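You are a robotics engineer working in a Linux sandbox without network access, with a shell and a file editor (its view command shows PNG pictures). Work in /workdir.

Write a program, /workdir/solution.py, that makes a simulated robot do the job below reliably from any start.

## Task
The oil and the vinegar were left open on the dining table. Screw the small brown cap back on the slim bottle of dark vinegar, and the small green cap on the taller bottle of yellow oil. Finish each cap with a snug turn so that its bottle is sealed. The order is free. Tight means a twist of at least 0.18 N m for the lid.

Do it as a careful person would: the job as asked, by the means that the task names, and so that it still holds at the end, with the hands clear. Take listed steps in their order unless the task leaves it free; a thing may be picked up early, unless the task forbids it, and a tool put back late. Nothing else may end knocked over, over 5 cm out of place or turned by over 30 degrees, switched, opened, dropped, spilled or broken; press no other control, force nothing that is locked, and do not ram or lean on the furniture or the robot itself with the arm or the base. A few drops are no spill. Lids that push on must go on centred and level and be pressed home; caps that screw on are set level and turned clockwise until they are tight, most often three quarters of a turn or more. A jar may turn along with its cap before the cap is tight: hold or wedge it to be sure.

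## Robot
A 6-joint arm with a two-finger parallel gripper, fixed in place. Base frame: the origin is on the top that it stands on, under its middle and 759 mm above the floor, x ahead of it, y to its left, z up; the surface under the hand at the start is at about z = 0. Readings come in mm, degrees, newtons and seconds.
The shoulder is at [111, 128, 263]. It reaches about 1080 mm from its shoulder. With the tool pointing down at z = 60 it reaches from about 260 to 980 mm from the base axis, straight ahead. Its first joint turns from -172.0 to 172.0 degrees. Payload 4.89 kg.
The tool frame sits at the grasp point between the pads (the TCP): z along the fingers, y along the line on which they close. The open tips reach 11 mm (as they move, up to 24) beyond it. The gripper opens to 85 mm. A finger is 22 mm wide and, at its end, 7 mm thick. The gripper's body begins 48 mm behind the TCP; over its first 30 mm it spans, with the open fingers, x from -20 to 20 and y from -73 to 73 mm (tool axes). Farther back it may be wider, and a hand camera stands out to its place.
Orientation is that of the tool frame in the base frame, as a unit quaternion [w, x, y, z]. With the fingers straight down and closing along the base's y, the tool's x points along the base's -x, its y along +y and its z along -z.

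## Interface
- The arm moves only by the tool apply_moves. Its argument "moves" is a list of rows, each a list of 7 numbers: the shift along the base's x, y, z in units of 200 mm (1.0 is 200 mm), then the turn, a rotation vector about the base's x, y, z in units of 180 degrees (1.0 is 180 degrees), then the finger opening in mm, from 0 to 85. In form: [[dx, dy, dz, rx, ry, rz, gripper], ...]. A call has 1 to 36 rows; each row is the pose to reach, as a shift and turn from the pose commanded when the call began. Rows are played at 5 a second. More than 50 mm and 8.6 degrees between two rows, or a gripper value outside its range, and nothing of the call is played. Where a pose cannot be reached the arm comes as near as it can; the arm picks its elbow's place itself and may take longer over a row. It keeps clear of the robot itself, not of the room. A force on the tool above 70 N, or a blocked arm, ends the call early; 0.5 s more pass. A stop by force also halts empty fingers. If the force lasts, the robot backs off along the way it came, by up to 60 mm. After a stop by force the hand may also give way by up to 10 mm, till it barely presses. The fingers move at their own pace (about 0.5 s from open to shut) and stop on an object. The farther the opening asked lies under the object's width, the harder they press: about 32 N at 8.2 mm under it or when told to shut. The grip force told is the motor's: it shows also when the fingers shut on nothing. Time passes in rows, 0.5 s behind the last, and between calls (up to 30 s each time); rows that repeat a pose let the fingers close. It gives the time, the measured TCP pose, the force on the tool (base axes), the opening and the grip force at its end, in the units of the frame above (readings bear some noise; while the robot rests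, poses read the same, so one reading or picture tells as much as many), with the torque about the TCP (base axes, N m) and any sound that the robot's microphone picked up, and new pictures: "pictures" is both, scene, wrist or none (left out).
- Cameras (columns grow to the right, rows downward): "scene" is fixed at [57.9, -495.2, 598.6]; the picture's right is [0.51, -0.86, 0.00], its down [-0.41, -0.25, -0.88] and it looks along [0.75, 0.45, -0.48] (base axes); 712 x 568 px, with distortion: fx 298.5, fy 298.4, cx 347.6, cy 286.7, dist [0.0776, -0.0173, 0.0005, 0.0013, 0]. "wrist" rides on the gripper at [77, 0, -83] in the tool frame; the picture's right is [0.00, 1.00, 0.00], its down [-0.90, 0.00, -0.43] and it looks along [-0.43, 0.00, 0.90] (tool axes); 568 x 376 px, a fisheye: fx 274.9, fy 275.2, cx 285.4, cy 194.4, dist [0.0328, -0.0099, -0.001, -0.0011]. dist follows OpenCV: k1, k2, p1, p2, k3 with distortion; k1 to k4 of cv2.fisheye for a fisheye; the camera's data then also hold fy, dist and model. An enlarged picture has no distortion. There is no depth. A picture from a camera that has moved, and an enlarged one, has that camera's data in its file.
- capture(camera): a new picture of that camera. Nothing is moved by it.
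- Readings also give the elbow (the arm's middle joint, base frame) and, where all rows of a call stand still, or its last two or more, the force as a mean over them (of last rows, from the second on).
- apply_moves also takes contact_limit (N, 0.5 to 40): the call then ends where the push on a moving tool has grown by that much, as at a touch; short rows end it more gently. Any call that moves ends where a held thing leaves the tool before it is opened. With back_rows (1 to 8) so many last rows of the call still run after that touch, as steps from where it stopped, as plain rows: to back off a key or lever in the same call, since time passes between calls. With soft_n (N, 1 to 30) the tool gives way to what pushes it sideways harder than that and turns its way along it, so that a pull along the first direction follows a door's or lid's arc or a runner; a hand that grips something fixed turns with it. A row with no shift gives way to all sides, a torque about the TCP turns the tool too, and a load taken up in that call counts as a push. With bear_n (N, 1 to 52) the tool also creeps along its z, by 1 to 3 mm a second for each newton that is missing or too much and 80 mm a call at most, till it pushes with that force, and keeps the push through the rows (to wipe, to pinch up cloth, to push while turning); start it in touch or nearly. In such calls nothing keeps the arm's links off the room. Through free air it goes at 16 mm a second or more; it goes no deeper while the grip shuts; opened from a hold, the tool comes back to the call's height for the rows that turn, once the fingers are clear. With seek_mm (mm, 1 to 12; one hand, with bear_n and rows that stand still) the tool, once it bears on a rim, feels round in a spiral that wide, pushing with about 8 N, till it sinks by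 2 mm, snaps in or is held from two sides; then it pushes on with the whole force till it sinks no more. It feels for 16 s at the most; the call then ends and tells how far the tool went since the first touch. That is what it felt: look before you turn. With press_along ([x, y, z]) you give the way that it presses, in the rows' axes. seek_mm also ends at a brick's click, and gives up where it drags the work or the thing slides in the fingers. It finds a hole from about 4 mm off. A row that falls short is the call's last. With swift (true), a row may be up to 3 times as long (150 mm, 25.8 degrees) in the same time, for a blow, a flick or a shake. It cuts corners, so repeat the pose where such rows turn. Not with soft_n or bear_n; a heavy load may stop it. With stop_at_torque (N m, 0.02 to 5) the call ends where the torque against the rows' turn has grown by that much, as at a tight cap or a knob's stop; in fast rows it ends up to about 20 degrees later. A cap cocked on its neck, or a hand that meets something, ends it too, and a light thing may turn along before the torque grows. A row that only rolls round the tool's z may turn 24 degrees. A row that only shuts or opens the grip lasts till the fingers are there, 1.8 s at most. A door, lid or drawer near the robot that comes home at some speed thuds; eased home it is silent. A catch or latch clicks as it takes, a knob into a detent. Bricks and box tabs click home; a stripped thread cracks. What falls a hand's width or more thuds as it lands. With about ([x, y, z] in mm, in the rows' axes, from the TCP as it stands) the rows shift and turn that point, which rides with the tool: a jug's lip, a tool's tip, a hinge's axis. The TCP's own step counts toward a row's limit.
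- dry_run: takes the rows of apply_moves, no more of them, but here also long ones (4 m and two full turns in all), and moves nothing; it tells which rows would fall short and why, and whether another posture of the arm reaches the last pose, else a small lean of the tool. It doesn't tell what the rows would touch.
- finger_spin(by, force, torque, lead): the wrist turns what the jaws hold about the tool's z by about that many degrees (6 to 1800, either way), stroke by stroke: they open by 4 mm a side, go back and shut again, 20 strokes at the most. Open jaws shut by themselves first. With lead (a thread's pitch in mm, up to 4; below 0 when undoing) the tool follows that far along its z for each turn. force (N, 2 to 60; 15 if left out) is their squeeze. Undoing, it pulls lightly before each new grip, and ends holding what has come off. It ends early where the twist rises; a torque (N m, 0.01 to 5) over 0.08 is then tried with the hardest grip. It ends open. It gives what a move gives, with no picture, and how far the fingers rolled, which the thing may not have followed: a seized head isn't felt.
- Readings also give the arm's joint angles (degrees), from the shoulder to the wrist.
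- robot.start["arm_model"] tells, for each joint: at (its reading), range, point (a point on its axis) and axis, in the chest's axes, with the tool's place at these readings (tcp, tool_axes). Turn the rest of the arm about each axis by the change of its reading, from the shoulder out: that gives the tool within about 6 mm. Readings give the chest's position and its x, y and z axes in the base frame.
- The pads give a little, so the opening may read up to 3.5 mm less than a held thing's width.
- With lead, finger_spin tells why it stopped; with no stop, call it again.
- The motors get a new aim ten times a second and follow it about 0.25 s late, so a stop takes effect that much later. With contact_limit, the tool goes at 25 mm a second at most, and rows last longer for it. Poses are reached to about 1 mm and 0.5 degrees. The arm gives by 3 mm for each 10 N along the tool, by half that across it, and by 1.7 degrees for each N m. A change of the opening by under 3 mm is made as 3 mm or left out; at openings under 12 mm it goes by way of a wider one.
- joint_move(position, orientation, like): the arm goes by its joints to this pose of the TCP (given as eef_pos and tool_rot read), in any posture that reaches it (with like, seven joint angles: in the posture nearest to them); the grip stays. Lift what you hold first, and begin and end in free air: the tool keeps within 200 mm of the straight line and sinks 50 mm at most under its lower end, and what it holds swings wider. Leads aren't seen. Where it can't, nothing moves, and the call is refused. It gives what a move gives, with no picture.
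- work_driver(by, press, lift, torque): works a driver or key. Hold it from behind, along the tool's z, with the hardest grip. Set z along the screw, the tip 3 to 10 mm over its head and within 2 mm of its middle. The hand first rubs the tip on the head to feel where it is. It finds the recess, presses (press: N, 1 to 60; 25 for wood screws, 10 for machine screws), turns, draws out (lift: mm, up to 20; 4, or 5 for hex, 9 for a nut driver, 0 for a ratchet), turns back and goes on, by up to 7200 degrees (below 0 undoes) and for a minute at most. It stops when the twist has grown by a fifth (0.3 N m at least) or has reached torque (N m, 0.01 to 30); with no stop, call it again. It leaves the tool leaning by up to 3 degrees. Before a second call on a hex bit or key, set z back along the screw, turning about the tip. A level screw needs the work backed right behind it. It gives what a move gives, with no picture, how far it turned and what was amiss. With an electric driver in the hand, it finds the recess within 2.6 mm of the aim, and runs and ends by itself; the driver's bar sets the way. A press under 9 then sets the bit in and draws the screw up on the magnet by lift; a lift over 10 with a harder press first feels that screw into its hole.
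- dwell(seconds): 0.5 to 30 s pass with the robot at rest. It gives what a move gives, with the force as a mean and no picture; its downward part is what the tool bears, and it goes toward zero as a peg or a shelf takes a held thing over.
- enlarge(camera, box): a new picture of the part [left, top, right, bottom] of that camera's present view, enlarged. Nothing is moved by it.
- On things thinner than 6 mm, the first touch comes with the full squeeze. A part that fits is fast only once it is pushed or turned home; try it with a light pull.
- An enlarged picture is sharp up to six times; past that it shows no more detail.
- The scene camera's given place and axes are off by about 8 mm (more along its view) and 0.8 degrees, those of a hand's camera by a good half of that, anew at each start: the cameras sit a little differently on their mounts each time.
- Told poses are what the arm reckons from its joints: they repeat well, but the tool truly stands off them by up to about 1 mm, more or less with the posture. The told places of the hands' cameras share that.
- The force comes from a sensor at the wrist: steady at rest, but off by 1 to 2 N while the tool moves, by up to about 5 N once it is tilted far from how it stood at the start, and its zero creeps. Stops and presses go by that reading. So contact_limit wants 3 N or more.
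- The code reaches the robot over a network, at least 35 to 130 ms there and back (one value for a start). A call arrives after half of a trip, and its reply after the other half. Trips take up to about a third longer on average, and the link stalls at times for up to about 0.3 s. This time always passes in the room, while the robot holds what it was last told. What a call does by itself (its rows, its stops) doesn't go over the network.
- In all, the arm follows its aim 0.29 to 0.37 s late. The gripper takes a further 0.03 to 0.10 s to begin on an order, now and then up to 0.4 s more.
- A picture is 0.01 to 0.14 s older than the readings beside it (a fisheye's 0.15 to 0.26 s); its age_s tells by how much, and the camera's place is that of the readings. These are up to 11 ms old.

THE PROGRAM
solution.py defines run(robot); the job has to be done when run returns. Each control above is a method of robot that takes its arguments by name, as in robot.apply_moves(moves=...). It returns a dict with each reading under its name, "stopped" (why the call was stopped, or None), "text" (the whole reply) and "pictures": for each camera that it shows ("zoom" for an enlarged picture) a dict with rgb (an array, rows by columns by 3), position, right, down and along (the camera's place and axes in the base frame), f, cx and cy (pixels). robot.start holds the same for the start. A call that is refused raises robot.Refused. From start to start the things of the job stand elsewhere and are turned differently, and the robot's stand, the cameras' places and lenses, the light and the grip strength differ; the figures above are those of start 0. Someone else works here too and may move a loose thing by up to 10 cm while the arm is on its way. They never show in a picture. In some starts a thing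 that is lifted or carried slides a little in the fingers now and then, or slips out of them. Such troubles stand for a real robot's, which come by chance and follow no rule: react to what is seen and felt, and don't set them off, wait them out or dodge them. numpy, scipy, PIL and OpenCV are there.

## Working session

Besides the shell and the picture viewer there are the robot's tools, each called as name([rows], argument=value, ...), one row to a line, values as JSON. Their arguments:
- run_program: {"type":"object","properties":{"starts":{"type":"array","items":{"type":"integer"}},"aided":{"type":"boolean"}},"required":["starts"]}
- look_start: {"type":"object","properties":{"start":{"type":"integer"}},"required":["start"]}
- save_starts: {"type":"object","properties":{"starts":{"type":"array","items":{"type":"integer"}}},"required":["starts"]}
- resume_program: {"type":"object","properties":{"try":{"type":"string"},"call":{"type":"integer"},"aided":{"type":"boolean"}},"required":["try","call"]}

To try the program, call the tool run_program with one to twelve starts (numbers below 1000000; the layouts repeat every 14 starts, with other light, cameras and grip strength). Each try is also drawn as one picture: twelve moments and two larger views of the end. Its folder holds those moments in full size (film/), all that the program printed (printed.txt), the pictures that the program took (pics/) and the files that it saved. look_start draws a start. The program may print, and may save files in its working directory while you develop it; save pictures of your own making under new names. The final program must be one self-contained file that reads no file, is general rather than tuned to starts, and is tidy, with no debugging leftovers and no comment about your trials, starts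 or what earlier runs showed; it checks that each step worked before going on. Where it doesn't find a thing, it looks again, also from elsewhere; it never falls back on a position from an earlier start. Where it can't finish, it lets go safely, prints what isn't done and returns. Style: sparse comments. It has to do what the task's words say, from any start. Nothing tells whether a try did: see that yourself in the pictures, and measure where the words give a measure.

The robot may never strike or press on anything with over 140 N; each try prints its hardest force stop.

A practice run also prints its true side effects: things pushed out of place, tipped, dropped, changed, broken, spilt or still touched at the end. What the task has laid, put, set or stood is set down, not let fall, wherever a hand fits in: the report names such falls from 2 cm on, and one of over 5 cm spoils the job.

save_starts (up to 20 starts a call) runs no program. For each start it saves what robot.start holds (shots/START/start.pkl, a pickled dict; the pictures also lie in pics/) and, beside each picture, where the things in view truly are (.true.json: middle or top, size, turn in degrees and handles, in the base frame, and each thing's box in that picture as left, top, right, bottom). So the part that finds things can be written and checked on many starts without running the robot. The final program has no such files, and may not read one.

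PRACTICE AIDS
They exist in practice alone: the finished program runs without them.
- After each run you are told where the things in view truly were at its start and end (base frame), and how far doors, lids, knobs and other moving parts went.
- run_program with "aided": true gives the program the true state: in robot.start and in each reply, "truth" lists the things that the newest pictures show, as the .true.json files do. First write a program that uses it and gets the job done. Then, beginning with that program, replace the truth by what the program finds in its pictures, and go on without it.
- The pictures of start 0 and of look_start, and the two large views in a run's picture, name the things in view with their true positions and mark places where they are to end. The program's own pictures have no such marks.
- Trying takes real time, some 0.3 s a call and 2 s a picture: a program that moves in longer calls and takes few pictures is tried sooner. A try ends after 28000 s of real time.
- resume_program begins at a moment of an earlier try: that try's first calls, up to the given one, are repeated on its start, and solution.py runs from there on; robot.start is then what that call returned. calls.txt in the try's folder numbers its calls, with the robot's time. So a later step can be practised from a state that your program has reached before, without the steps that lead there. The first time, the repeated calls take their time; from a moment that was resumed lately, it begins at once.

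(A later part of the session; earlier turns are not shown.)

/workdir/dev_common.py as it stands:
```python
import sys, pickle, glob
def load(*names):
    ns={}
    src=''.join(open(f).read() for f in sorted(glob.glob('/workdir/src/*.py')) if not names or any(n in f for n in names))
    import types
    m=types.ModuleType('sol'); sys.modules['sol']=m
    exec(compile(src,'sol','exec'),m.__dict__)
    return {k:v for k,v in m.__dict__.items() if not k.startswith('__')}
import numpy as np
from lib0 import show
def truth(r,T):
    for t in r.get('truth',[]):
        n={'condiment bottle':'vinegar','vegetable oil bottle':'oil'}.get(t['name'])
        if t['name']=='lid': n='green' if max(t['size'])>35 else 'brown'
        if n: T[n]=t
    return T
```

```bash
cd /workdir && cat src/h_job.py; cat dev_run.py use_dev.sh res.sh last.sh
```

```text
class Job:
    SINK = 11.5  # how far a cap drops over the neck before its thread starts
    LEAD = 4.0 / 360
    SNUG = 0.28

    def __init__(self, robot):
        self.arm = Arm(robot)
        self.eyes = Eyes(self.arm)
        self.planner = self.eyes.planner
        self.held = None
        self.picked = None
        self.turned = {}

    def run(self):
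        undone = [bottle for bottle in BOTTLES if not self.close(bottle)]
        for bottle in undone:
            print(f"Not done: the {bottle.cap.name} is not tight on the {bottle.name}.")

    def close(self, bottle):
        for attempt in range(6):
            try:
                if attempt or not self.eyes.places:
                    self.survey()
                if bottle not in self.turned:
                    self.pick(bottle)
                    self.seat(bottle)
                self.screw(bottle)
                return True
            except (Failed, self.arm.robot.Refused) as problem:
                print(f"{bottle.name}: {problem}")
                self.let_go()
        return False

    def let_go(self):
        arm = self.arm
        try:
            if self.held and arm.state["width"] > 15:
                self.put_back()
            self.held = None
            arm.grip(max(arm.opening, 50))
            if arm.place[2] < 200:
                arm.move(self.planner.above(*arm.pose))
            arm.move(arm.place + 35 * UP)
        except (Failed, arm.robot.Refused) as problem:
            print(problem)

    def put_back(self):
        arm = self.arm
        place, axes = self.picked
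        arm.move(arm.place + 30 * UP)
        arm.travel(self.planner.above(place, axes), axes)
        arm.move(self.planner.above(place, axes, 50))
        arm.move(at(place, 22), step=4, contact_limit=4)

    def survey(self):
        self.eyes.survey([*BOTTLES, *(bottle.cap for bottle in BOTTLES if bottle not in self.turned)])

    def approach(self, bottle):
        """Brings the open hand over a cap, and tells whether the bottles round it still stand as they did."""
        arm, eyes, planner, cap = self.arm, self.eyes, self.planner, bottle.cap
        place = at(eyes.place_of(cap), HOLD)
        azimuth, radius = arm.polar(place)
        arm.opening = 2 * cap.radius + 22
        overview = eyes.look_from(azimuth, np.clip(radius - 60, 400, 780), 430, 0)
        for axes in planner.picks(place, arm.opening, planner.least_lean(bottle, eyes.place_of(bottle)))[:40:2]:
            route = arm.route((planner.above(place, axes), axes), [(place, axes)])
            if route:
                arm.must(arm.follow(route))
                return not eyes.moved(overview) and not eyes.moved(eyes.look())
        raise Failed(f"there is no way to the {cap.name}")

    def pick(self, bottle):
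        arm, eyes, planner, cap = self.arm, self.eyes, self.planner, bottle.cap
        if not self.approach(bottle):
            print('moved?')
            self.survey()
            self.approach(bottle)
        place, axes = at(eyes.places[cap], HOLD), arm.axes
        arm.must(arm.move(planner.above(place, axes, 140)))
        level = tool_axes(bearing(axes[:, 0]))[:, :2]
        level = np.column_stack([level, -UP]) @ turn([180, 0, 0])
        found = eyes.cap(cap, eyes.look(), at(place, cap.height / 2), level, (9, 9, 0.01, 0.01, 0.01), 16)
        if not found:
            raise eyes.missing(cap)
        place = at(found[0], HOLD)
        arm.settle(planner.above(place, axes, 55), axes)
        arm.must(arm.move(place, axes, step=5, contact_limit=5))
        width = arm.grip(0)
        if abs(width - 2 * cap.radius + 1) > 2.5:
            arm.grip(2 * cap.radius + 22)
            raise Failed(f"the {cap.name} was not gripped")
        self.held = (found[0] - arm.place) @ arm.axes, arm.axes.T @ level
        self.picked = arm.pose
        arm.must(arm.move(planner.above(place, axes)))

    def see_held(self, cap, view):
        arm = self.arm
        found = self.eyes.cap(cap, view, arm.place + arm.axes @ self.held[0], arm.axes @ self.held[1],
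                              (1.5, 1, 5, 0.01, 3), 8, True)
        if not found or arm.state["width"] < 15:
            raise Failed(f"the {cap.name} is not seen in the hand")
        self.held = (found[0] - arm.place) @ arm.axes, arm.axes.T @ found[1]
        return found

    def seat(self, bottle):
        arm, eyes, cap = self.arm, self.eyes, bottle.cap
        centre, frame = self.see_held(cap, eyes.mouth(bottle, tilt(arm.axes[:, 2])))
        axes = arm.axes
        offset = arm.place - (centre - frame[:, 2] * cap.height / 2)
        rim = at(eyes.places[bottle], bottle.top) + offset
        steps = [(0, 0)] + [radius * heading(angle + 30 * (radius > 2))[:2] for radius, count in ((1.4, 6), (2.6, 12))
                            for angle in np.arange(count) * 360 / count]
        for count, step in enumerate(steps):
            arm.settle(rim + at(step, 4), axes)
            if arm.move(rim + at(step, -self.SINK - 10), step=4, contact_limit=3):
                raise eyes.missing(bottle)
            if rim[2] - arm.place[2] > 3:
                arm.press(8)
            if rim[2] - arm.place[2] > 7:
                break
            arm.must(arm.move(at(arm.place, rim[2] + 4)))
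        else:
            raise Failed(f"the {cap.name} does not go over the neck")
        note('seat', count, (rim - arm.place).round(1), round(tilt(frame[:, 2]), 1))
        eyes.places[bottle] = (arm.place - offset)[:2]
        arm.grip(2 * cap.radius + 12)
        self.held = None
        self.turned[bottle] = 0.0

    def regrip(self, bottle):
        """Takes the cap on a bottle anew, with the wrist wound back, and gives the angle that is free."""
        arm, cap = self.arm, bottle.cap
        place = at(self.eyes.places[bottle], bottle.top + 14.5 - self.LEAD * min(self.turned[bottle], 270))
        lean, first, last = self.planner.stroke(bottle, place)
        arm.settle(place, self.planner.axes(place, first, lean))
        if abs(arm.grip(0) - 2 * cap.radius + 1) > 2.5:
            raise Failed(f"the {cap.name} was not gripped on its bottle")
        arm.press(16)
        return last

    def release(self, bottle):
        self.arm.press(2, 8)
        self.arm.grip(2 * bottle.cap.radius + 12)

    def screw(self, bottle):
        arm = self.arm
        last = self.regrip(bottle)
        rose = False
        while not rose:
            if self.turned[bottle] > 720:
                raise Failed(f"the {bottle.cap.name} turns without getting tight")
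            free = last - arm.state["joint angles"][-1]
            if free < 10:
                self.release(bottle)
                last = self.regrip(bottle)
                continue
            angle, rose = arm.twist(min(free, 110), 16, 0.1)
            self.turned[bottle] += angle
        note('run', round(self.turned[bottle]))
        for force in (24, 27, 30):
            if last - arm.state["joint angles"][-1] < 20:
                self.release(bottle)
                last = self.regrip(bottle)
            arm.press(force, 8)
            angle, rose = arm.twist(25, force, self.SNUG)
            note('snug', round(angle), rose, arm.state["moment"][2])
            if rose or arm.state["moment"][2] > self.SNUG:
                break
        else:
            raise Failed(f"the {bottle.cap.name} does not get tight")
        self.release(bottle)
        arm.must(arm.move(arm.place + 35 * UP))
        arm.rise()


def run(robot):
    Job(robot).run()
# dev wrapper: logs truth beside what the program does
from dev_common import *
import io, contextlib
def make(patch=None):
    ns=load(); import sol
    def run(robot):
        log=open('log.txt','w'); T={}; first={}; job=[None]; data=[]
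        class Spy:
            Refused=robot.Refused; start=robot.start
            def __getattr__(s,name):
                def f(**kw):
                    r=getattr(robot,name)(**kw); old={k:v['centre'] for k,v in T.items()}; truth(r,T)
                    if name=='apply_moves':
                        with contextlib.redirect_stdout(log): show(str(len(kw['moves']))+''.join(k[0] for k in kw if k!='moves'),r)
                        log.flush()
                    if name in('capture','enlarge'):
                        a=job[0].arm; data.append(dict(kind=name,pic=list(r['pictures'].values())[0],place=a.place,axes=a.axes,width=a.state['width'],truth=dict(T),mount=job[0].eyes.mount.copy(),clock=a.state.get('clock')))
                    for k in old:
                        if np.linalg.norm(np.subtract(old[k],T[k]['centre'])[:2])>15 and np.linalg.norm(np.subtract(T[k]['centre'],job[0].arm.place if 'eef_pos' not in r else r['eef_pos']))>60 and T[k]['centre'][2]<200:
                            print('MOVED',k,old[k],T[k]['centre'],T[k]['tilt'],r.get('clock'))
                    return r
                return f
        def note(tag,*a):
            extra=''
            if T and tag in('seat','run','snug'):
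                p=job[0].arm.place
                for c,b in (('brown','vinegar'),('green','oil')):
                    if c in T and b in T and np.hypot(*(np.array(T[c]['centre'])-p)[:2])<30:
                        rel=T[c]['yaw']-T[b]['yaw']
                        if tag=='seat': first[c]=rel,T[b]['yaw']; extra=f"{c} z{T[c]['centre'][2]:.0f} t{T[c]['tilt']}"
                        elif c in first: extra=f"true {(first[c][0]-rel)%360:.0f} b{ns['wrap'](T[b]['yaw']-first[c][1]):.0f}"
            print(tag,*a,extra); print(tag,*a,extra,file=log)
        sol.note=note
        truth(robot.start,T)
        job[0]=sol.Job(Spy())
        try:
            if patch: patch(job[0],T)
            else: job[0].run()
        finally: pickle.dump(data,open('data.pkl','wb'))
    return run
printf "import sys; sys.path.insert(0,'/workdir')\nfrom dev_run import make\nrun=make()\n" > /workdir/solution.py
#!/bin/bash
# prints of the last run batch (or of batch $1)
n=${1:-$(ls /workdir/runs | tail -1 | cut -d_ -f1)}
for d in /workdir/runs/${n}_*; do echo "== $(basename $d): $(tr '\n' '|' < $d/printed.txt | cut -c1-${2:-900})"; done
#!/bin/bash
cat $(ls -d /workdir/runs/* | tail -1)/printed.txt | cut -c1-${1:-230}
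```

View /workdir/start0/pics/000_scene.png

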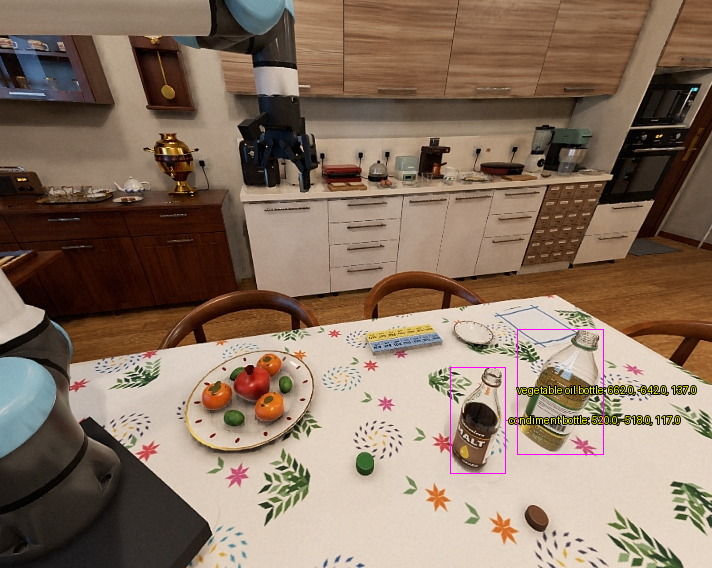

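```bash
cd /workdir && cat dev_common.py; ls runs | tail -30; bash res.sh 019; cat runs/019_start29/log.txt | cut -c1-200 | head -120
```

```text
import sys, pickle, glob
def load(*names):
    ns={}
    src=''.join(open(f).read() for f in sorted(glob.glob('/workdir/src/*.py')) if not names or any(n in f for n in names))
    import types
    m=types.ModuleType('sol'); sys.modules['sol']=m
    exec(compile(src,'sol','exec'),m.__dict__)
    return {k:v for k,v in m.__dict__.items() if not k.startswith('__')}
import numpy as np
from lib0 import show
def truth(r,T):
    for t in r.get('truth',[]):
        n={'condiment bottle':'vinegar','vegetable oil bottle':'oil'}.get(t['name'])
        if t['name']=='lid': n='green' if max(t['size'])>35 else 'brown'
        if n: T[n]=t
    return T
005_start0
006_start0
007_start0
009_start14
009_start15
009_start16
009_start17
009_start18
009_start19
009_start20
010_start19
011_start19
012_start0
013_start0
014_start0
015_start21
015_start22
015_start23
015_start24
015_start25
015_start26
015_start27
016_start26
017_start26
018_start21
019_start28
019_start29
019_start30
019_start31
020_start37
== 019_start28: vinegar bottle: a bottle was moved|seat 0 [-0.1  0.2 12.3] 1.2 brown z231 t0|run 254 true 255 b1|snug 13 True -0.1 true 264 b-3|seat 0 [ 0.   0.5 11.8] 0.7 green z271 t0|run 253 true 252 b3|snug 11 True -0.18 true 264 b4|
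== 019_start29: vinegar bottle: a bottle was moved|seat 5 [ 0.6  0.8 10.4] 5.7 brown z231 t0|run 254 true 255 b3|snug 8 True -0.04 true 266 b6|oil bottle: a bottle was moved|seat 0 [-0.3 -0.1 12.3] 0.5 green z271 t0|run 250 true 254 b3|snug 8 True -0.04 true 265 b7|
== 019_start30: vinegar bottle: a bottle was moved|seat 0 [-0.6 -0.4 11.6] 0.4 brown z231 t1|run 250 true 255 b4|snug 9 True -0.09 true 267 b7|seat 0 [-0.2 -0.4 11.4] 0.5 green z271 t0|run 254 true 255 b0|snug 8 True -0.05 true 266 b4|
== 019_start31: seat 0 [-0.2  0.3 12.5] 0.1 brown z231 t0|run 253 true 255 b1|snug 14 True -0.04 true 266 b-2|oil bottle: a bottle was moved|seat 0 [-0.3  0.6 12.1] 0.7 green z271 t0|run 254 true 254 b1|snug 8 True -0.03 true 266 b5|
12     t=3.4 p=60.2,559.6,469.5 yaw=-103.6 tl=0.4 F=-0.3,-0.2,-0.3 M=0.01,-0.07,0 w=85.2  
1      t=4.3 p=60,559.6,469.6 yaw=-103.8 tl=0.3 F=-0.22,-0.19,-0.24 M=0.04,-0.05,-0.01 w=85.2  
14     t=8.2 p=155.2,673.6,440.1 yaw=-9.4 tl=0.6 F=-0.7,0,0.5 M=0.01,-0.11,-0.01 w=85.2  
1      t=9.1 p=155.1,673.6,440.2 yaw=-9.5 tl=0.6 F=-0.5,-0.16,0.47 M=0.03,-0.09,-0.01 w=85.2  
14     t=12.8 p=60.5,780.2,430.2 yaw=-99.5 tl=0.3 F=0.4,-0.1,0 M=0.03,0.04,0.01 w=85.2  
1      t=13.8 p=60.6,780.1,430.4 yaw=-99.5 tl=0.3 F=0.41,-0.01,0.03 M=0,0.06,0 w=85.2  
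14     t=17.5 p=-34.9,674.2,440.3 yaw=166.6 tl=0.4 F=0.4,-0.4,-0.2 M=0.07,0.05,-0.01 w=85.2  
1      t=18.4 p=-34.8,674.3,440.1 yaw=166.6 tl=0.3 F=0.38,-0.2,-0.05 M=0.06,0.05,0 w=85.2  
17     t=26.7 p=198.2,735.7,335 yaw=-99.2 tl=25.1 F=0,0.9,-0.9 M=-0.04,-0.02,-0.02 w=54.0  
1      t=27.6 p=198.1,735.6,335 yaw=-99.3 tl=25.2 F=-0.15,0.89,-0.9 M=-0.06,-0.01,-0.03 w=54.0  
3      t=29.1 p=198.1,735.7,335 yaw=-99.3 tl=25.2 F=-0.13,0.88,-0.92 M=-0.04,-0.02,-0.03 w=54.0  
3      t=30.4 p=198.2,735.7,370.2 yaw=-99.3 tl=25.2 F=-0.1,0.9,-1.3 M=-0.01,-0.02,-0.04 w=54.0  
9      t=33.0 p=60.5,560.5,469.3 yaw=-103.6 tl=0.3 F=0.6,0.3,-0.1 M=-0.01,0.09,0 w=54.0  
1      t=34.0 p=60.6,560.7,469.3 yaw=-103.6 tl=0.2 F=0.58,0.32,-0.2 M=-0.02,0.12,-0.01 w=54.0  
14     t=37.7 p=154.3,672.9,440.3 yaw=-9.4 tl=0.3 F=-0.2,-0.2,0 M=0.03,-0.05,-0.01 w=54.0  
1      t=38.6 p=154.3,672.8,440.4 yaw=-9.4 tl=0.3 F=-0.2,-0.31,0.1 M=0.04,-0.04,-0.02 w=54.0  
14     t=42.3 p=59.7,780.2,429.5 yaw=-99.8 tl=0.4 F=0,-0.1,0.2 M=0.02,-0.02,0 w=54.0  
1      t=43.3 p=59.7,780.1,429.5 yaw=-99.8 tl=0.4 F=0.1,-0.2,0.26 M=0.05,-0.02,-0.01 w=54.0  
14     t=47.0 p=-34.2,674.4,439.9 yaw=166.6 tl=0.2 F=0.1,0.6,0 M=-0.07,0,0 w=54.0  
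1      t=47.9 p=-34.1,674.5,439.8 yaw=166.6 tl=0.2 F=0.22,0.55,-0.01 M=-0.06,0.01,0 w=54.0  
17     t=53.9 p=194.4,735.7,335.8 yaw=-98.7 tl=25.0 F=-0.2,0.7,0.1 M=-0.07,-0.03,-0.03 w=54.0  
1      t=54.9 p=194.3,735.7,335.8 yaw=-98.8 tl=25.0 F=-0.2,0.71,0.18 M=-0.07,-0.02,-0.02 w=54.0  
8      t=57.3 p=208.2,826.3,139.4 yaw=-98.8 tl=25.0 F=-0.6,0.7,-0.1 M=-0.04,-0.09,-0.06 w=54.0  
1      t=58.3 p=208.4,826.2,139.5 yaw=-98.8 tl=25.0 F=-0.76,0.58,-0.25 M=-0.05,-0.1,-0.07 w=54.0  
4      t=60.1 p=217.3,866.9,55.1 yaw=-98.5 tl=24.9 F=-0.1,0.3,0 M=0.01,-0.03,-0.03 w=54.0  
8c     t=62.5 p=218.7,880.4,28 yaw=-99.1 tl=24.8 F=0,0.5,-0.1 M=-0.03,0,-0.03 w=54.0  
3      t=64.2 p=218.6,880.2,27.9 yaw=-99.0 tl=25.2 F=0.2,0.45,-0.03 M=0.02,0,0 w=31.6  
11     t=67.1 p=197.8,737.1,334.8 yaw=-99.0 tl=25.0 F=0,0.7,-0.9 M=0,-0.01,-0.03 w=31.2 lid [198.0, 737.0, 316.0] y-92.0 t2 
5      t=69.0 p=328.8,743.1,335.2 yaw=-119.3 tl=25.3 F=0,0.8,-0.7 M=-0.05,-0.02,-0.05 w=31.2 cond [337.0, 744.0, 117.0] y153.0 t0 | lid [329.0, 743.0, 317.0] y-113.0 t1 
1      t=69.9 p=328.5,743.2,335.2 yaw=-119.2 tl=25.3 F=0.09,0.63,-0.62 M=-0.05,-0.01,-0.04 w=31.2 cond [337.0, 744.0, 117.0] y153.0 t0 | lid [329.0, 743.0, 317.0] y-113.0 t1 
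2      t=71.4 p=336.3,744.4,310.6 yaw=-119.8 tl=24.8 F=0,0.4,-0.4 M=-0.01,-0.02,-0.02 w=31.2 cond [337.0, 744.0, 117.0] y153.0 t0 | lid [337.0, 744.0, 292.0] y-115.0 t3 
1      t=72.3 p=336.1,744.4,310.9 yaw=-119.8 tl=24.8 F=-0.17,0.48,-0.31 M=-0.02,-0.04,-0.04 w=31.2 cond [337.0, 744.0, 117.0] y153.0 t0 | lid [336.0, 744.0, 293.0] y-115.0 t3 
3      t=74.2 p=338.1,747.5,263.7 yaw=-119.8 tl=24.8 F=0.4,0.5,-0.3 M=0,0.03,0 w=31.2 cond [337.0, 744.0, 117.0] y153.0 t0 | lid [338.0, 746.0, 245.0] y-115.0 t3 
8c     t=75.5 p=338.4,747.6,259.6 yaw=-119.8 tl=24.8 F=0.3,0.8,0.5 M=-0.05,0.04,-0.02 w=31.2 cond [337.0, 744.0, 117.0] y153.0 t0 | lid [338.0, 747.0, 242.0] y-115.0 t3 stopped in row 4: the force on 
2      t=76.6 p=338.2,747.7,263.7 yaw=-119.8 tl=24.8 F=0.6,0.9,-0.5 M=-0.05,0.06,-0.03 w=31.2 cond [337.0, 744.0, 117.0] y153.0 t0 | lid [338.0, 747.0, 245.0] y-115.0 t3 
2      t=77.8 p=340.1,747,263.6 yaw=-119.8 tl=24.8 F=0,0.7,-0.7 M=-0.02,-0.03,-0.05 w=31.2 cond [337.0, 744.0, 117.0] y153.0 t0 | lid [340.0, 746.0, 245.0] y-115.0 t3 
8c     t=79.0 p=340.2,747.3,260.3 yaw=-119.8 tl=24.8 F=0.6,1.2,0 M=-0.03,0.01,-0.03 w=31.2 cond [337.0, 744.0, 117.0] y153.0 t0 | lid [340.0, 746.0, 242.0] y-115.0 t3 stopped in row 4: the force on th
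2      t=80.2 p=340.3,747.2,263.2 yaw=-119.8 tl=24.8 F=0.5,0.6,-1 M=-0.01,0.03,-0.03 w=31.2 cond [337.0, 744.0, 117.0] y153.0 t0 | lid [340.0, 746.0, 245.0] y-115.0 t3 
2      t=81.3 p=339,748.7,263.9 yaw=-119.8 tl=24.8 F=0.7,0.3,-1.1 M=0.06,0.05,-0.01 w=31.2 cond [337.0, 744.0, 117.0] y153.0 t0 | lid [339.0, 748.0, 246.0] y-115.0 t3 
8c     t=82.7 p=339,748.7,259.8 yaw=-119.8 tl=24.8 F=0.8,0.6,0.1 M=0.06,0.02,-0.01 w=31.2 cond [337.0, 744.0, 117.0] y153.0 t0 | lid [339.0, 748.0, 242.0] y-115.0 t3 stopped in row 4: the force on the
2      t=83.8 p=338.8,748.6,263.7 yaw=-119.8 tl=24.8 F=0.4,0.7,-1 M=-0.01,0.01,-0.02 w=31.2 cond [337.0, 744.0, 117.0] y153.0 t0 | lid [339.0, 748.0, 246.0] y-115.0 t3 
2      t=85.0 p=337.9,747.9,263.8 yaw=-119.8 tl=24.8 F=0.2,0.6,-0.9 M=0.01,-0.01,-0.04 w=31.2 cond [337.0, 744.0, 117.0] y153.0 t0 | lid [338.0, 747.0, 246.0] y-115.0 t3 
8c     t=86.2 p=338,748.4,260 yaw=-119.8 tl=24.8 F=0.5,0.9,0.4 M=-0.02,0,-0.03 w=31.2 cond [337.0, 744.0, 117.0] y153.0 t0 | lid [338.0, 747.0, 242.0] y-115.0 t3 stopped in row 4: the force on the too
2      t=87.4 p=337.5,747.8,263.4 yaw=-119.8 tl=24.8 F=0,0.6,-0.4 M=-0.03,-0.02,-0.06 w=31.2 cond [337.0, 744.0, 117.0] y153.0 t0 | lid [338.0, 747.0, 245.0] y-115.0 t3 
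2      t=88.5 p=336.8,747.2,263.6 yaw=-119.8 tl=24.8 F=0.1,0.7,-0.9 M=-0.02,-0.02,-0.05 w=31.2 cond [337.0, 744.0, 117.0] y153.0 t0 | lid [337.0, 746.0, 245.0] y-115.0 t3 
8c     t=89.8 p=336.7,747.2,260.3 yaw=-119.8 tl=24.8 F=-0.1,0.5,0.3 M=0.01,-0.02,-0.04 w=31.2 cond [337.0, 744.0, 117.0] y153.0 t0 | lid [337.0, 746.0, 242.0] y-115.0 t3 stopped in row 3: the force on
2      t=90.9 p=336.9,747.5,263.1 yaw=-119.8 tl=24.8 F=0.1,0.2,-0.6 M=0.04,-0.02,-0.05 w=31.2 cond [337.0, 744.0, 117.0] y153.0 t0 | lid [337.0, 746.0, 245.0] y-115.0 t3 
2      t=92.0 p=337.9,746,263.8 yaw=-119.8 tl=24.8 F=0.6,0.6,-0.6 M=-0.02,0.05,-0.02 w=31.2 cond [337.0, 744.0, 117.0] y153.0 t0 | lid [338.0, 745.0, 246.0] y-115.0 t3 
8c     t=93.9 p=337.6,746.6,249.3 yaw=-120.0 tl=25.0 F=-0.2,0.4,0.4 M=0.15,0.03,-0.03 w=31.2 cond [337.0, 745.0, 117.0] y153.0 t0 | lid [338.0, 746.0, 231.0] y-116.0 t1 stopped in row 7: the force on 
4bsp   t=95.5 p=337.8,746.4,249.2 yaw=-120.0 tl=25.1 F=-0.68,-0.19,6.88 M=-0.02,0.12,0 w=31.2 cond [337.0, 745.0, 117.0] y153.0 t0 | lid [338.0, 745.0, 231.0] y-116.0 t0 
seat 5 [ 0.6  0.8 10.4] 5.7 brown z231 t0
3      t=97.4 p=337.7,746.1,249.2 yaw=-120.0 tl=25.1 F=0.31,0.4,-0.51 M=0.04,0.01,-0.02 w=44.0 cond [337.0, 744.0, 117.0] y153.0 t0 | lid [337.0, 744.0, 231.0] y-116.0 t0 
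20     t=102.4 p=335.9,744.3,242.8 yaw=8.1 tl=4.4 F=-0.3,0.2,-0.2 M=-0.03,-0.06,-0.01 w=44.0 cond [337.0, 744.0, 117.0] y153.0 t0 | lid [337.0, 744.0, 231.0] y-116.0 t0 
6      t=104.3 p=335.3,743.8,242.6 yaw=40.0 tl=0.6 F=-0.5,0.1,0 M=0,-0.07,-0.04 w=44.0 cond [337.0, 744.0, 117.0] y153.0 t0 | lid [337.0, 744.0, 231.0] y-116.0 t0 
2      t=105.5 p=336.4,743.8,247.5 yaw=39.9 tl=0.3 F=0,-0.3,-0.3 M=0.06,0,-0.02 w=44.0 cond [337.0, 744.0, 117.0] y153.0 t0 | lid [337.0, 744.0, 231.0] y-116.0 t0 
3      t=107.0 p=336.3,743.8,247.8 yaw=39.9 tl=0.2 F=0.02,-0.04,-0.1 M=0.04,-0.04,-0.03 w=31.2 cond [337.0, 744.0, 117.0] y153.0 t0 | lid [337.0, 744.0, 231.0] y-116.0 t0 
4bsp   t=108.6 p=336.3,743.8,247.7 yaw=39.8 tl=0.2 F=-0.63,-2.14,13.58 M=0,-0.03,-0.06 w=31.2 cond [337.0, 744.0, 117.0] y153.0 t0 | lid [337.0, 744.0, 231.0] y-115.0 t0 
18bsps t=115.3 p=336.4,744.5,246.4 yaw=-69.9 tl=0.1 F=-0.7,1.2,16.2 M=-0.03,-0.06,0.01 w=30.8 cond [337.0, 744.0, 117.0] y153.0 t0 | lid [337.0, 744.0, 229.0] y135.0 t0 
18bsps t=119.7 p=337,744.2,245.1 yaw=179.9 tl=0.1 F=2.2,1.3,16.4 M=-0.11,-0.11,0.04 w=30.8 cond [337.0, 744.0, 117.0] y152.0 t0 | lid [337.0, 744.0, 228.0] y25.0 t0 
17bsps t=121.7 p=337,743.9,244.7 yaw=146.2 tl=0.1 F=-0.2,-0.6,2.1 M=-0.02,-0.07,-0.05 w=30.8 cond [337.0, 744.0, 117.0] y156.0 t0 | lid [337.0, 744.0, 228.0] y-8.0 t0 stopped in row 8: the torque grew
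run 254 true 255 b3
8bsp   t=124.0 p=337.1,743.8,244.7 yaw=146.6 tl=0.1 F=-0.1,-1.74,20.05 M=-0.03,-0.19,-0.06 w=30.8 cond [337.0, 744.0, 117.0] y157.0 t0 | lid [337.0, 744.0, 228.0] y-8.0 t0 
5bsps  t=125.2 p=337,743.3,244.7 yaw=138.3 tl=0.2 F=0.8,0.1,1.2 M=-0.02,0.03,-0.04 w=30.8 cond [337.0, 744.0, 117.0] y159.0 t0 | lid [337.0, 744.0, 228.0] y-16.0 t0 stopped in row 3: the torque grew b
snug 8 True -0.04 true 266 b6
8bsp   t=127.5 p=337,743.3,244.7 yaw=138.7 tl=0.2 F=0.2,0.1,1.83 M=-0.03,-0.03,-0.1 w=30.8 cond [337.0, 744.0, 117.0] y160.0 t0 | lid [337.0, 744.0, 228.0] y-16.0 t0 
3      t=129.1 p=337,743.3,244.6 yaw=138.7 tl=0.2 F=0.27,0.33,0.01 M=-0.04,0.04,-0.02 w=44.0 cond [337.0, 744.0, 117.0] y160.0 t0 | lid [337.0, 744.0, 228.0] y-16.0 t0 
3      t=130.4 p=337.1,743.4,279.3 yaw=138.7 tl=0.2 F=0.4,-0.1,-0.8 M=0.03,0.05,-0.03 w=44.0 cond [337.0, 744.0, 117.0] y160.0 t0 | lid [337.0, 744.0, 228.0] y-16.0 t0 
3      t=131.8 p=336.9,743.6,334.4 yaw=138.7 tl=0.2 F=-0.3,0.1,-0.8 M=-0.01,-0.04,-0.03 w=44.0 cond [337.0, 744.0, 117.0] y160.0 t0 | lid [337.0, 744.0, 228.0] y-16.0 t0 
18     t=136.7 p=65.9,592.3,335.5 yaw=-103.7 tl=4.9 F=0.1,0.2,-0.2 M=0,0.01,-0.01 w=59.2 lid [337.0, 744.0, 228.0] y-16.0 t0 
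1      t=137.7 p=66,592.4,335.5 yaw=-103.7 tl=4.7 F=0.14,0.2,-0.14 M=0,0.04,-0.01 w=59.2 lid [337.0, 744.0, 228.0] y-16.0 t0 
3      t=139.2 p=66,592.4,335.5 yaw=-103.7 tl=4.7 F=0.14,0.2,-0.14 M=0,0.02,-0.01 w=59.2 lid [337.0, 744.0, 228.0] y-16.0 t0 
3      t=140.5 p=66,592.3,370.7 yaw=-103.7 tl=4.7 F=0.3,0,-0.5 M=0.01,0.05,-0.02 w=59.2 lid [337.0, 744.0, 228.0] y-16.0 t0 
4      t=142.1 p=61,559.5,469.9 yaw=-103.6 tl=0.5 F=-0.2,0.3,-1.1 M=-0.06,-0.03,-0.03 w=59.2 lid [337.0, 744.0, 228.0] y-16.0 t0 
1      t=143.1 p=61,559.6,469.8 yaw=-103.6 tl=0.5 F=-0.08,0.44,-0.97 M=-0.06,-0.03,-0.03 w=59.2 lid [337.0, 744.0, 228.0] y-16.0 t0 
14     t=146.8 p=154.2,674.1,439.8 yaw=-9.6 tl=0.6 F=-0.1,0.1,-0.3 M=0,-0.03,-0.01 w=59.2 lid [337.0, 744.0, 228.0] y-16.0 t0 
1      t=147.8 p=154.1,674,440 yaw=-9.6 tl=0.6 F=0.03,-0.19,-0.31 M=0.01,-0.04,-0.01 w=59.2 lid [337.0, 744.0, 228.0] y-16.0 t0 
14     t=151.5 p=60.8,779.7,430 yaw=-99.8 tl=0.5 F=0.1,-0.2,-0.3 M=0.05,-0.01,-0.01 w=59.2 lid [337.0, 744.0, 228.0] y-16.0 t0 
1      t=152.4 p=60.9,779.7,430.2 yaw=-99.7 tl=0.4 F=0.16,-0.17,-0.29 M=0.01,0,-0.01 w=59.2 lid [337.0, 744.0, 228.0] y-16.0 t0 
14     t=156.2 p=-34.8,673.5,439.4 yaw=166.4 tl=0.2 F=0.1,0.9,0.3 M=-0.1,0.03,-0.02 w=59.2 lid [337.0, 744.0, 228.0] y-16.0 t0 
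1      t=157.1 p=-34.7,673.6,439.2 yaw=166.6 tl=0.2 F=0.12,0.71,0.22 M=-0.08,0.03,-0.03 w=59.2 lid [337.0, 744.0, 228.0] y-16.0 t0 
14     t=162.6 p=65.8,592.3,336 yaw=-103.6 tl=4.9 F=-0.1,0.2,-0.2 M=-0.03,-0.01,-0.02 w=59.2 lid [337.0, 744.0, 228.0] y-16.0 t0 
1      t=163.6 p=65.9,592.3,335.9 yaw=-103.6 tl=4.9 F=-0.14,0.25,-0.17 M=-0.06,-0.01,-0.03 w=59.2 lid [337.0, 744.0, 228.0] y-16.0 t0 
7      t=165.9 p=70,607.9,139.3 yaw=-103.6 tl=4.9 F=0,0.4,0.4 M=-0.06,-0.01,0 w=59.2 lid [337.0, 744.0, 228.0] y-16.0 t0 
1      t=167.0 p=70,608,139.7 yaw=-103.6 tl=4.9 F=0.09,0.37,0.2 M=-0.05,0,0 w=59.2 lid [337.0, 744.0, 228.0] y-16.0 t0 
4      t=168.9 p=68.5,617.6,54.9 yaw=-103.6 tl=4.9 F=0.7,-0.1,-0.1 M=0.03,0.08,0.01 w=59.2 lid [337.0, 744.0, 228.0] y-16.0 t0 
7c     t=171.0 p=69.5,619.5,27.9 yaw=-103.6 tl=4.9 F=-0.4,0.5,0.3 M=-0.06,-0.06,-0.01 w=59.2 lid [337.0, 744.0, 228.0] y-16.0 t0 
3      t=172.6 p=69.4,619.4,27.8 yaw=-103.7 tl=5.1 F=-0.07,0.47,0.8 M=-0.06,-0.01,-0.02 w=36.4 lid [337.0, 744.0, 228.0] y-16.0 t0 
10     t=175.3 p=63.6,594.1,334.8 yaw=-103.7 tl=5.1 F=0.1,0.1,-0.2 M=-0.01,0.02,-0.03 w=36.4 lid [64.0, 595.0, 316.0] y-90.0 t0 | lid [337.0, 744.0, 228.0] y-16.0 t0 
7      t=177.6 p=-20.1,758.7,375.2 yaw=-94.4 tl=4.9 F=0,0.1,-0.5 M=0,-0.01,-0.03 w=36.4 vege [-19.0, 764.0, 137.0] y128.0 t0 | lid [-19.0, 759.0, 358.0] y-85.0 t0 | lid [337.0, 744.0, 228.0] y-16.0 t0
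1      t=178.5 p=-20,758.5,375.4 yaw=-94.4 tl=4.9 F=-0.02,0.01,-0.5 M=0.01,0,-0.02 w=36.4 vege [-19.0, 764.0, 137.0] y128.0 t0 | lid [-19.0, 759.0, 358.0] y-85.0 t0 | lid [337.0, 744.0, 228.0] y-16.0 
2      t=180.0 p=-20.4,763.4,350.7 yaw=-93.9 tl=5.3 F=0.2,0,-0.1 M=0.02,0.02,-0.01 w=36.4 vege [-19.0, 764.0, 137.0] y128.0 t0 | lid [-20.0, 764.0, 334.0] y-84.0 t0 | lid [337.0, 744.0, 228.0] y-16.0 
1      t=180.9 p=-20.4,763.3,350.6 yaw=-93.9 tl=5.4 F=0.16,-0.04,-0.14 M=0.02,0.02,0 w=36.4 vege [-19.0, 764.0, 137.0] y128.0 t0 | lid [-20.0, 764.0, 334.0] y-84.0 t0 | lid [337.0, 744.0, 228.0] y-16.
3      t=182.8 p=-19.8,763,302.9 yaw=-93.9 tl=5.4 F=0.2,0.2,-0.4 M=-0.02,0.02,0 w=36.4 vege [-19.0, 764.0, 137.0] y128.0 t0 | lid [-19.0, 764.0, 286.0] y-88.0 t1 | lid [337.0, 744.0, 228.0] y-16.0 t0 
8c     t=184.6 p=-19.9,763,287.3 yaw=-93.9 tl=5.4 F=0.2,-0.5,0.6 M=0.15,0.06,-0.02 w=36.4 vege [-19.0, 763.0, 137.0] y128.0 t0 | lid [-19.0, 764.0, 271.0] y-88.0 t0 | lid [337.0, 744.0, 228.0] y-16.0 
4bsp   t=186.2 p=-19.7,763.2,287.1 yaw=-93.8 tl=5.5 F=0.54,-1.2,7.09 M=-0.08,0.08,0.01 w=36.4 vege [-19.0, 763.0, 137.0] y128.0 t0 | lid [-19.0, 764.0, 271.0] y-88.0 t0 | lid [337.0, 744.0, 228.0] y-1
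seat 0 [-0.3 -0.1 12.3] 0.5 green z271 t0
3      t=188.1 p=-19.7,763,287.1 yaw=-93.9 tl=5.3 F=0.27,0.32,0.07 M=-0.04,0.01,-0.01 w=49.2 vege [-18.0, 762.0, 137.0] y128.0 t0 | lid [-18.0, 762.0, 271.0] y-88.0 t0 | lid [337.0, 744.0, 228.0] y-16
20     t=193.2 p=-20.2,763.2,283 yaw=45.2 tl=0.6 F=0.2,0.5,-0.1 M=-0.06,0.04,-0.01 w=49.2 vege [-18.0, 762.0, 137.0] y128.0 t0 | lid [-18.0, 762.0, 271.0] y-88.0 t0 | lid [337.0, 744.0, 228.0] y-16.0 
4      t=194.7 p=-20.2,763.2,283.7 yaw=65.8 tl=0.3 F=0.2,0.3,0.3 M=-0.04,0.02,0 w=49.2 vege [-18.0, 762.0, 137.0] y128.0 t0 | lid [-18.0, 762.0, 271.0] y-88.0 t0 | lid [337.0, 744.0, 228.0] y-16.0 t0 
2      t=195.8 p=-20,763.3,286.7 yaw=66.3 tl=0.4 F=0.4,0,-0.2 M=0,0.04,-0.02 w=49.2 vege [-18.0, 762.0, 137.0] y128.0 t0 | lid [-18.0, 762.0, 271.0] y-88.0 t0 | lid [337.0, 744.0, 228.0] y-16.0 t0 
2      t=197.0 p=-20.1,763.2,287.7 yaw=65.8 tl=0.3 F=0.2,0,-0.5 M=-0.04,0.02,-0.01 w=49.2 vege [-18.0, 762.0, 137.0] y128.0 t0 | lid [-18.0, 762.0, 271.0] y-88.0 t0 | lid [337.0, 744.0, 228.0] y-16.0 
3      t=198.5 p=-19.8,763.9,287.9 yaw=65.8 tl=0.2 F=0.72,-0.19,0.01 M=-0.02,-0.02,-0.01 w=36.0 vege [-19.0, 763.0, 137.0] y128.0 t0 | lid [-19.0, 763.0, 271.0] y-88.0 t0 | lid [337.0, 744.0, 228.0] y
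4bsp   t=200.2 p=-18.9,762.8,287.7 yaw=65.8 tl=0.1 F=0.82,-2.2,13.29 M=-0.05,-0.17,0.03 w=36.0 vege [-19.0, 762.0, 137.0] y128.0 t0 | lid [-19.0, 762.0, 271.0] y-88.0 t0 | lid [337.0, 744.0, 228.0] y-
18bsps t=204.6 p=-18.8,762.3,286.5 yaw=-44.0 tl=0.3 F=-1.2,-0.5,14.5 M=0.07,-0.02,0.04 w=36.0 vege [-19.0, 762.0, 137.0] y128.0 t0 | lid [-19.0, 762.0, 269.0] y162.0 t0 | lid [337.0, 744.0, 228.0] y-1
18bsps t=208.9 p=-19.5,762.4,285.3 yaw=-154.0 tl=0.4 F=0.9,0.7,15.5 M=0.09,0,0.02 w=36.0 vege [-19.0, 762.0, 137.0] y128.0 t0 | lid [-19.0, 762.0, 268.0] y52.0 t0 | lid [337.0, 744.0, 228.0] y-16.0 t0
17bsps t=210.8 p=-19.6,762.5,284.9 yaw=175.5 tl=0.5 F=0,0.1,0.1 M=0.06,0.09,-0.04 w=36.0 vege [-19.0, 762.0, 137.0] y131.0 t0 | lid [-19.0, 762.0, 268.0] y21.0 t0 | lid [337.0, 744.0, 228.0] y-16.0 t0
run 250 true 254 b3
8bsp   t=213.1 p=-19.6,762.4,284.8 yaw=175.6 tl=0.8 F=0.4,-1.73,19.78 M=0.06,0.03,-0.01 w=36.0 vege [-19.0, 762.0, 137.0] y131.0 t0 | lid [-19.0, 762.0, 268.0] y21.0 t0 | lid [337.0, 744.0, 228.0] y-1
5bsps  t=214.3 p=-19.6,762.4,284.7 yaw=167.7 tl=0.8 F=0.3,0.9,1.1 M=0.01,0.01,-0.04 w=36.0 vege [-19.0, 762.0, 137.0] y135.0 t0 | lid [-19.0, 762.0, 268.0] y14.0 t0 | lid [337.0, 744.0, 228.0] y-16.0 
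snug 8 True -0.04 true 265 b7
8bsp   t=216.7 p=-19.6,762.4,284.7 yaw=167.8 tl=0.8 F=0.12,0.09,2.25 M=-0.04,0.03,-0.1 w=36.0 vege [-19.0, 762.0, 137.0] y135.0 t0 | lid [-19.0, 762.0, 268.0] y14.0 t0 | lid [337.0, 744.0, 228.0] y-16
3      t=218.2 p=-19.5,762.4,284.7 yaw=167.8 tl=0.8 F=0.4,0.28,0.55 M=-0.04,0.06,-0.01 w=49.2 vege [-19.0, 762.0, 137.0] y135.0 t0 | lid [-19.0, 762.0, 268.0] y14.0 t0 | lid [337.0, 744.0, 228.0] y-16
3      t=219.6 p=-19.4,762.5,318.8 yaw=167.8 tl=0.8 F=0.5,0,-0.5 M=0,0.06,-0.03 w=49.2 vege [-19.0, 762.0, 137.0] y135.0 t0 | lid [-19.0, 762.0, 268.0] y14.0 t0 | lid [337.0, 744.0, 228.0] y-16.0 t0 
2      t=220.7 p=-19.6,762.2,335.2 yaw=167.8 tl=0.8 F=-0.4,0.4,-0.8 M=-0.04,-0.05,-0.02 w=49.2 vege [-19.0, 762.0, 137.0] y135.0 t0 | lid [-19.0, 762.0, 268.0] y14.0 t0 | lid [337.0, 744.0, 228.0] y-1
```

```bash
cd /workdir && cat lib0.py | head -40; ls runs/019_start29; head -c 1500 runs/019_start29/calls.txt; echo; for d in runs/015_*; do echo $d; grep -o "gripper_force[^,]*" $d/* 2>/dev/null | sort | uniq -c | sort -rn | head -2; done
```

```text
import numpy as np, cv2, pickle
from scipy.spatial.transform import Rotation as Rot
def rq(q): return Rot.from_quat([q[1],q[2],q[3],q[0]])
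def down(yaw):  # tool x (camera side) points along yaw
    c,s=np.cos(np.radians(yaw)),np.sin(np.radians(yaw))
    return Rot.from_matrix(np.array([[c,s,0],[s,-c,0],[0,0,-1]]).T)
class Arm:
    def __init__(s,robot):
        s.r=robot; s.last=robot.start; s.g=85
    @property
    def p(s): return np.array(s.last['eef_pos'],float)
    @property
    def R(s): return rq(s.last['tool_rot'])
    def rows(s,p,R,g,step=45,ang=8):
        d=np.array(p,float)-s.p; w=(R*s.R.inv()).as_rotvec(degrees=True)
        n=max(1,int(np.ceil(max(np.linalg.norm(d)/step,np.linalg.norm(w)/ang))))
        return [[*(d*k/n/200),*(w*k/n/180),g] for k in range(1,n+1)]
    def go(s,p,R=None,g=None,step=45,ang=8,**kw):
        R=s.R if R is None else R
        s.g=s.g if g is None else g
        rows=s.rows(p,R,s.g,step,ang)
        while len(rows)>34:
            s.last=s.r.apply_moves(moves=[[float(v) for v in r] for r in rows[:30]])
            rows=s.rows(p,R,s.g,step,ang)
        rows+= [rows[-1]]
        s.last=s.r.apply_moves(moves=[[float(v) for v in r] for r in rows],**kw)
        return s.last
def show(tag,r,full=False):
    if "mean force" in r: r=dict(r); r["ft_force"]=("mean",r.pop("mean force"))
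    R=rq(r['tool_rot']).as_matrix()
    std={'stopped','text','clock','eef_pos','tool_rot','ft_force','moment','width','gripper_force','joint angles','elbow','chest position','chest axes','pictures','truth',"joints allow a turn about the tool's z of"}
    ex={k:v for k,v in r.items() if k not in std}
    print(f"{tag:8s} t={r['clock']:.1f} p={r['eef_pos']} yaw={np.degrees(np.arctan2(R[1,0],R[0,0])):.1f} tilt={np.degrees(np.arccos(-R[2,2])):.1f} F={r['ft_force']} M={r['moment']} w={r['width']} g={r['gripper_force']}", r['stopped'] or '', ex or '')
    if full: print(r['text'])
def tr(r):
    for t in r.get('truth',[]):
        if t['name']=='lid' or 'bottle' in t['name'] or 'cap' in t['name']: print('      ',{k:v for k,v in t.items() if k not in('size',)})
def tr1(r):
    return ' | '.join(f"{t['name'][:4]} {t['centre']} y{t['yaw']} t{t['tilt']}" for t in r.get('truth',[]) if (t['name']=='lid' and t['centre'][2]>50) or 'bottle' in t['name'] and np.hypot(t['centre'][0]-r['eef_pos'][0],t['centre'][1]-r['eef_pos'][1])<60)
def show(tag,r,full=False):
calls.txt
data.pkl
film
film.png
log.txt
pics
printed.txt
solution.py
1 0.2 s dry_run
2 3.4 s apply_moves
3 4.3 s apply_moves
4 4.4 s capture
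5 4.6 s dry_run
6 8.2 s apply_moves
7 9.1 s apply_moves
8 9.2 s capture
9 9.3 s dry_run
10 12.8 s apply_moves
11 13.8 s apply_moves
12 13.8 s capture
13 14.0 s dry_run
14 17.5 s apply_moves
15 18.4 s apply_moves
16 18.5 s capture
17 22.5 s dry_run
18 26.7 s apply_moves
19 27.6 s apply_moves
20 27.7 s capture
21 29.1 s apply_moves
22 30.4 s apply_moves
23 30.5 s dry_run
24 33.0 s apply_moves
25 34.0 s apply_moves
26 34.0 s capture
27 34.1 s dry_run
28 37.7 s apply_moves
29 38.6 s apply_moves
30 38.7 s capture
31 38.8 s dry_run
32 42.3 s apply_moves
33 43.3 s apply_moves
34 43.3 s capture
35 43.5 s dry_run
36 47.0 s apply_moves
37 47.9 s apply_moves
38 48.0 s capture
39 49.8 s dry_run
40 53.9 s apply_moves
41 54.9 s apply_moves
42 54.9 s capture
43 57.3 s apply_moves
44 58.3 s apply_moves
45 58.3 s capture
46 58.5 s enlarge
47 60.1 s apply_moves
48 62.5 s apply_moves
49 64.2 s apply_moves
50 67.1 s apply_moves
51 67.2 s dry_run
52 69.0 s apply_moves
53 69.9 s apply_moves
54 70.0 s capture
55 70.1 s enlarge
56 71.4 s apply_moves
57 72.3 s apply_moves
58 72.4 s capture
59 72.5 s enlarge
60 72.7 s enlarge
61 74.2 s apply_moves
62 75.5 s apply_moves
63 76.6 s apply_moves
64 77.8 s apply_moves
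65 79.0 s apply_moves
66 80.2 s apply_moves
67 81.3 s apply_moves
68 82.7 s apply_moves
69 83.8 s apply_moves
70 85.0 s apply_moves
71 86.2 s apply_moves
72 87.4 s apply_moves
73 88.5 s apply_moves
74 89.8 s apply_moves
75
runs/015_start21
runs/015_start22
runs/015_start23
runs/015_start24
runs/015_start25
runs/015_start26
runs/015_start27
```

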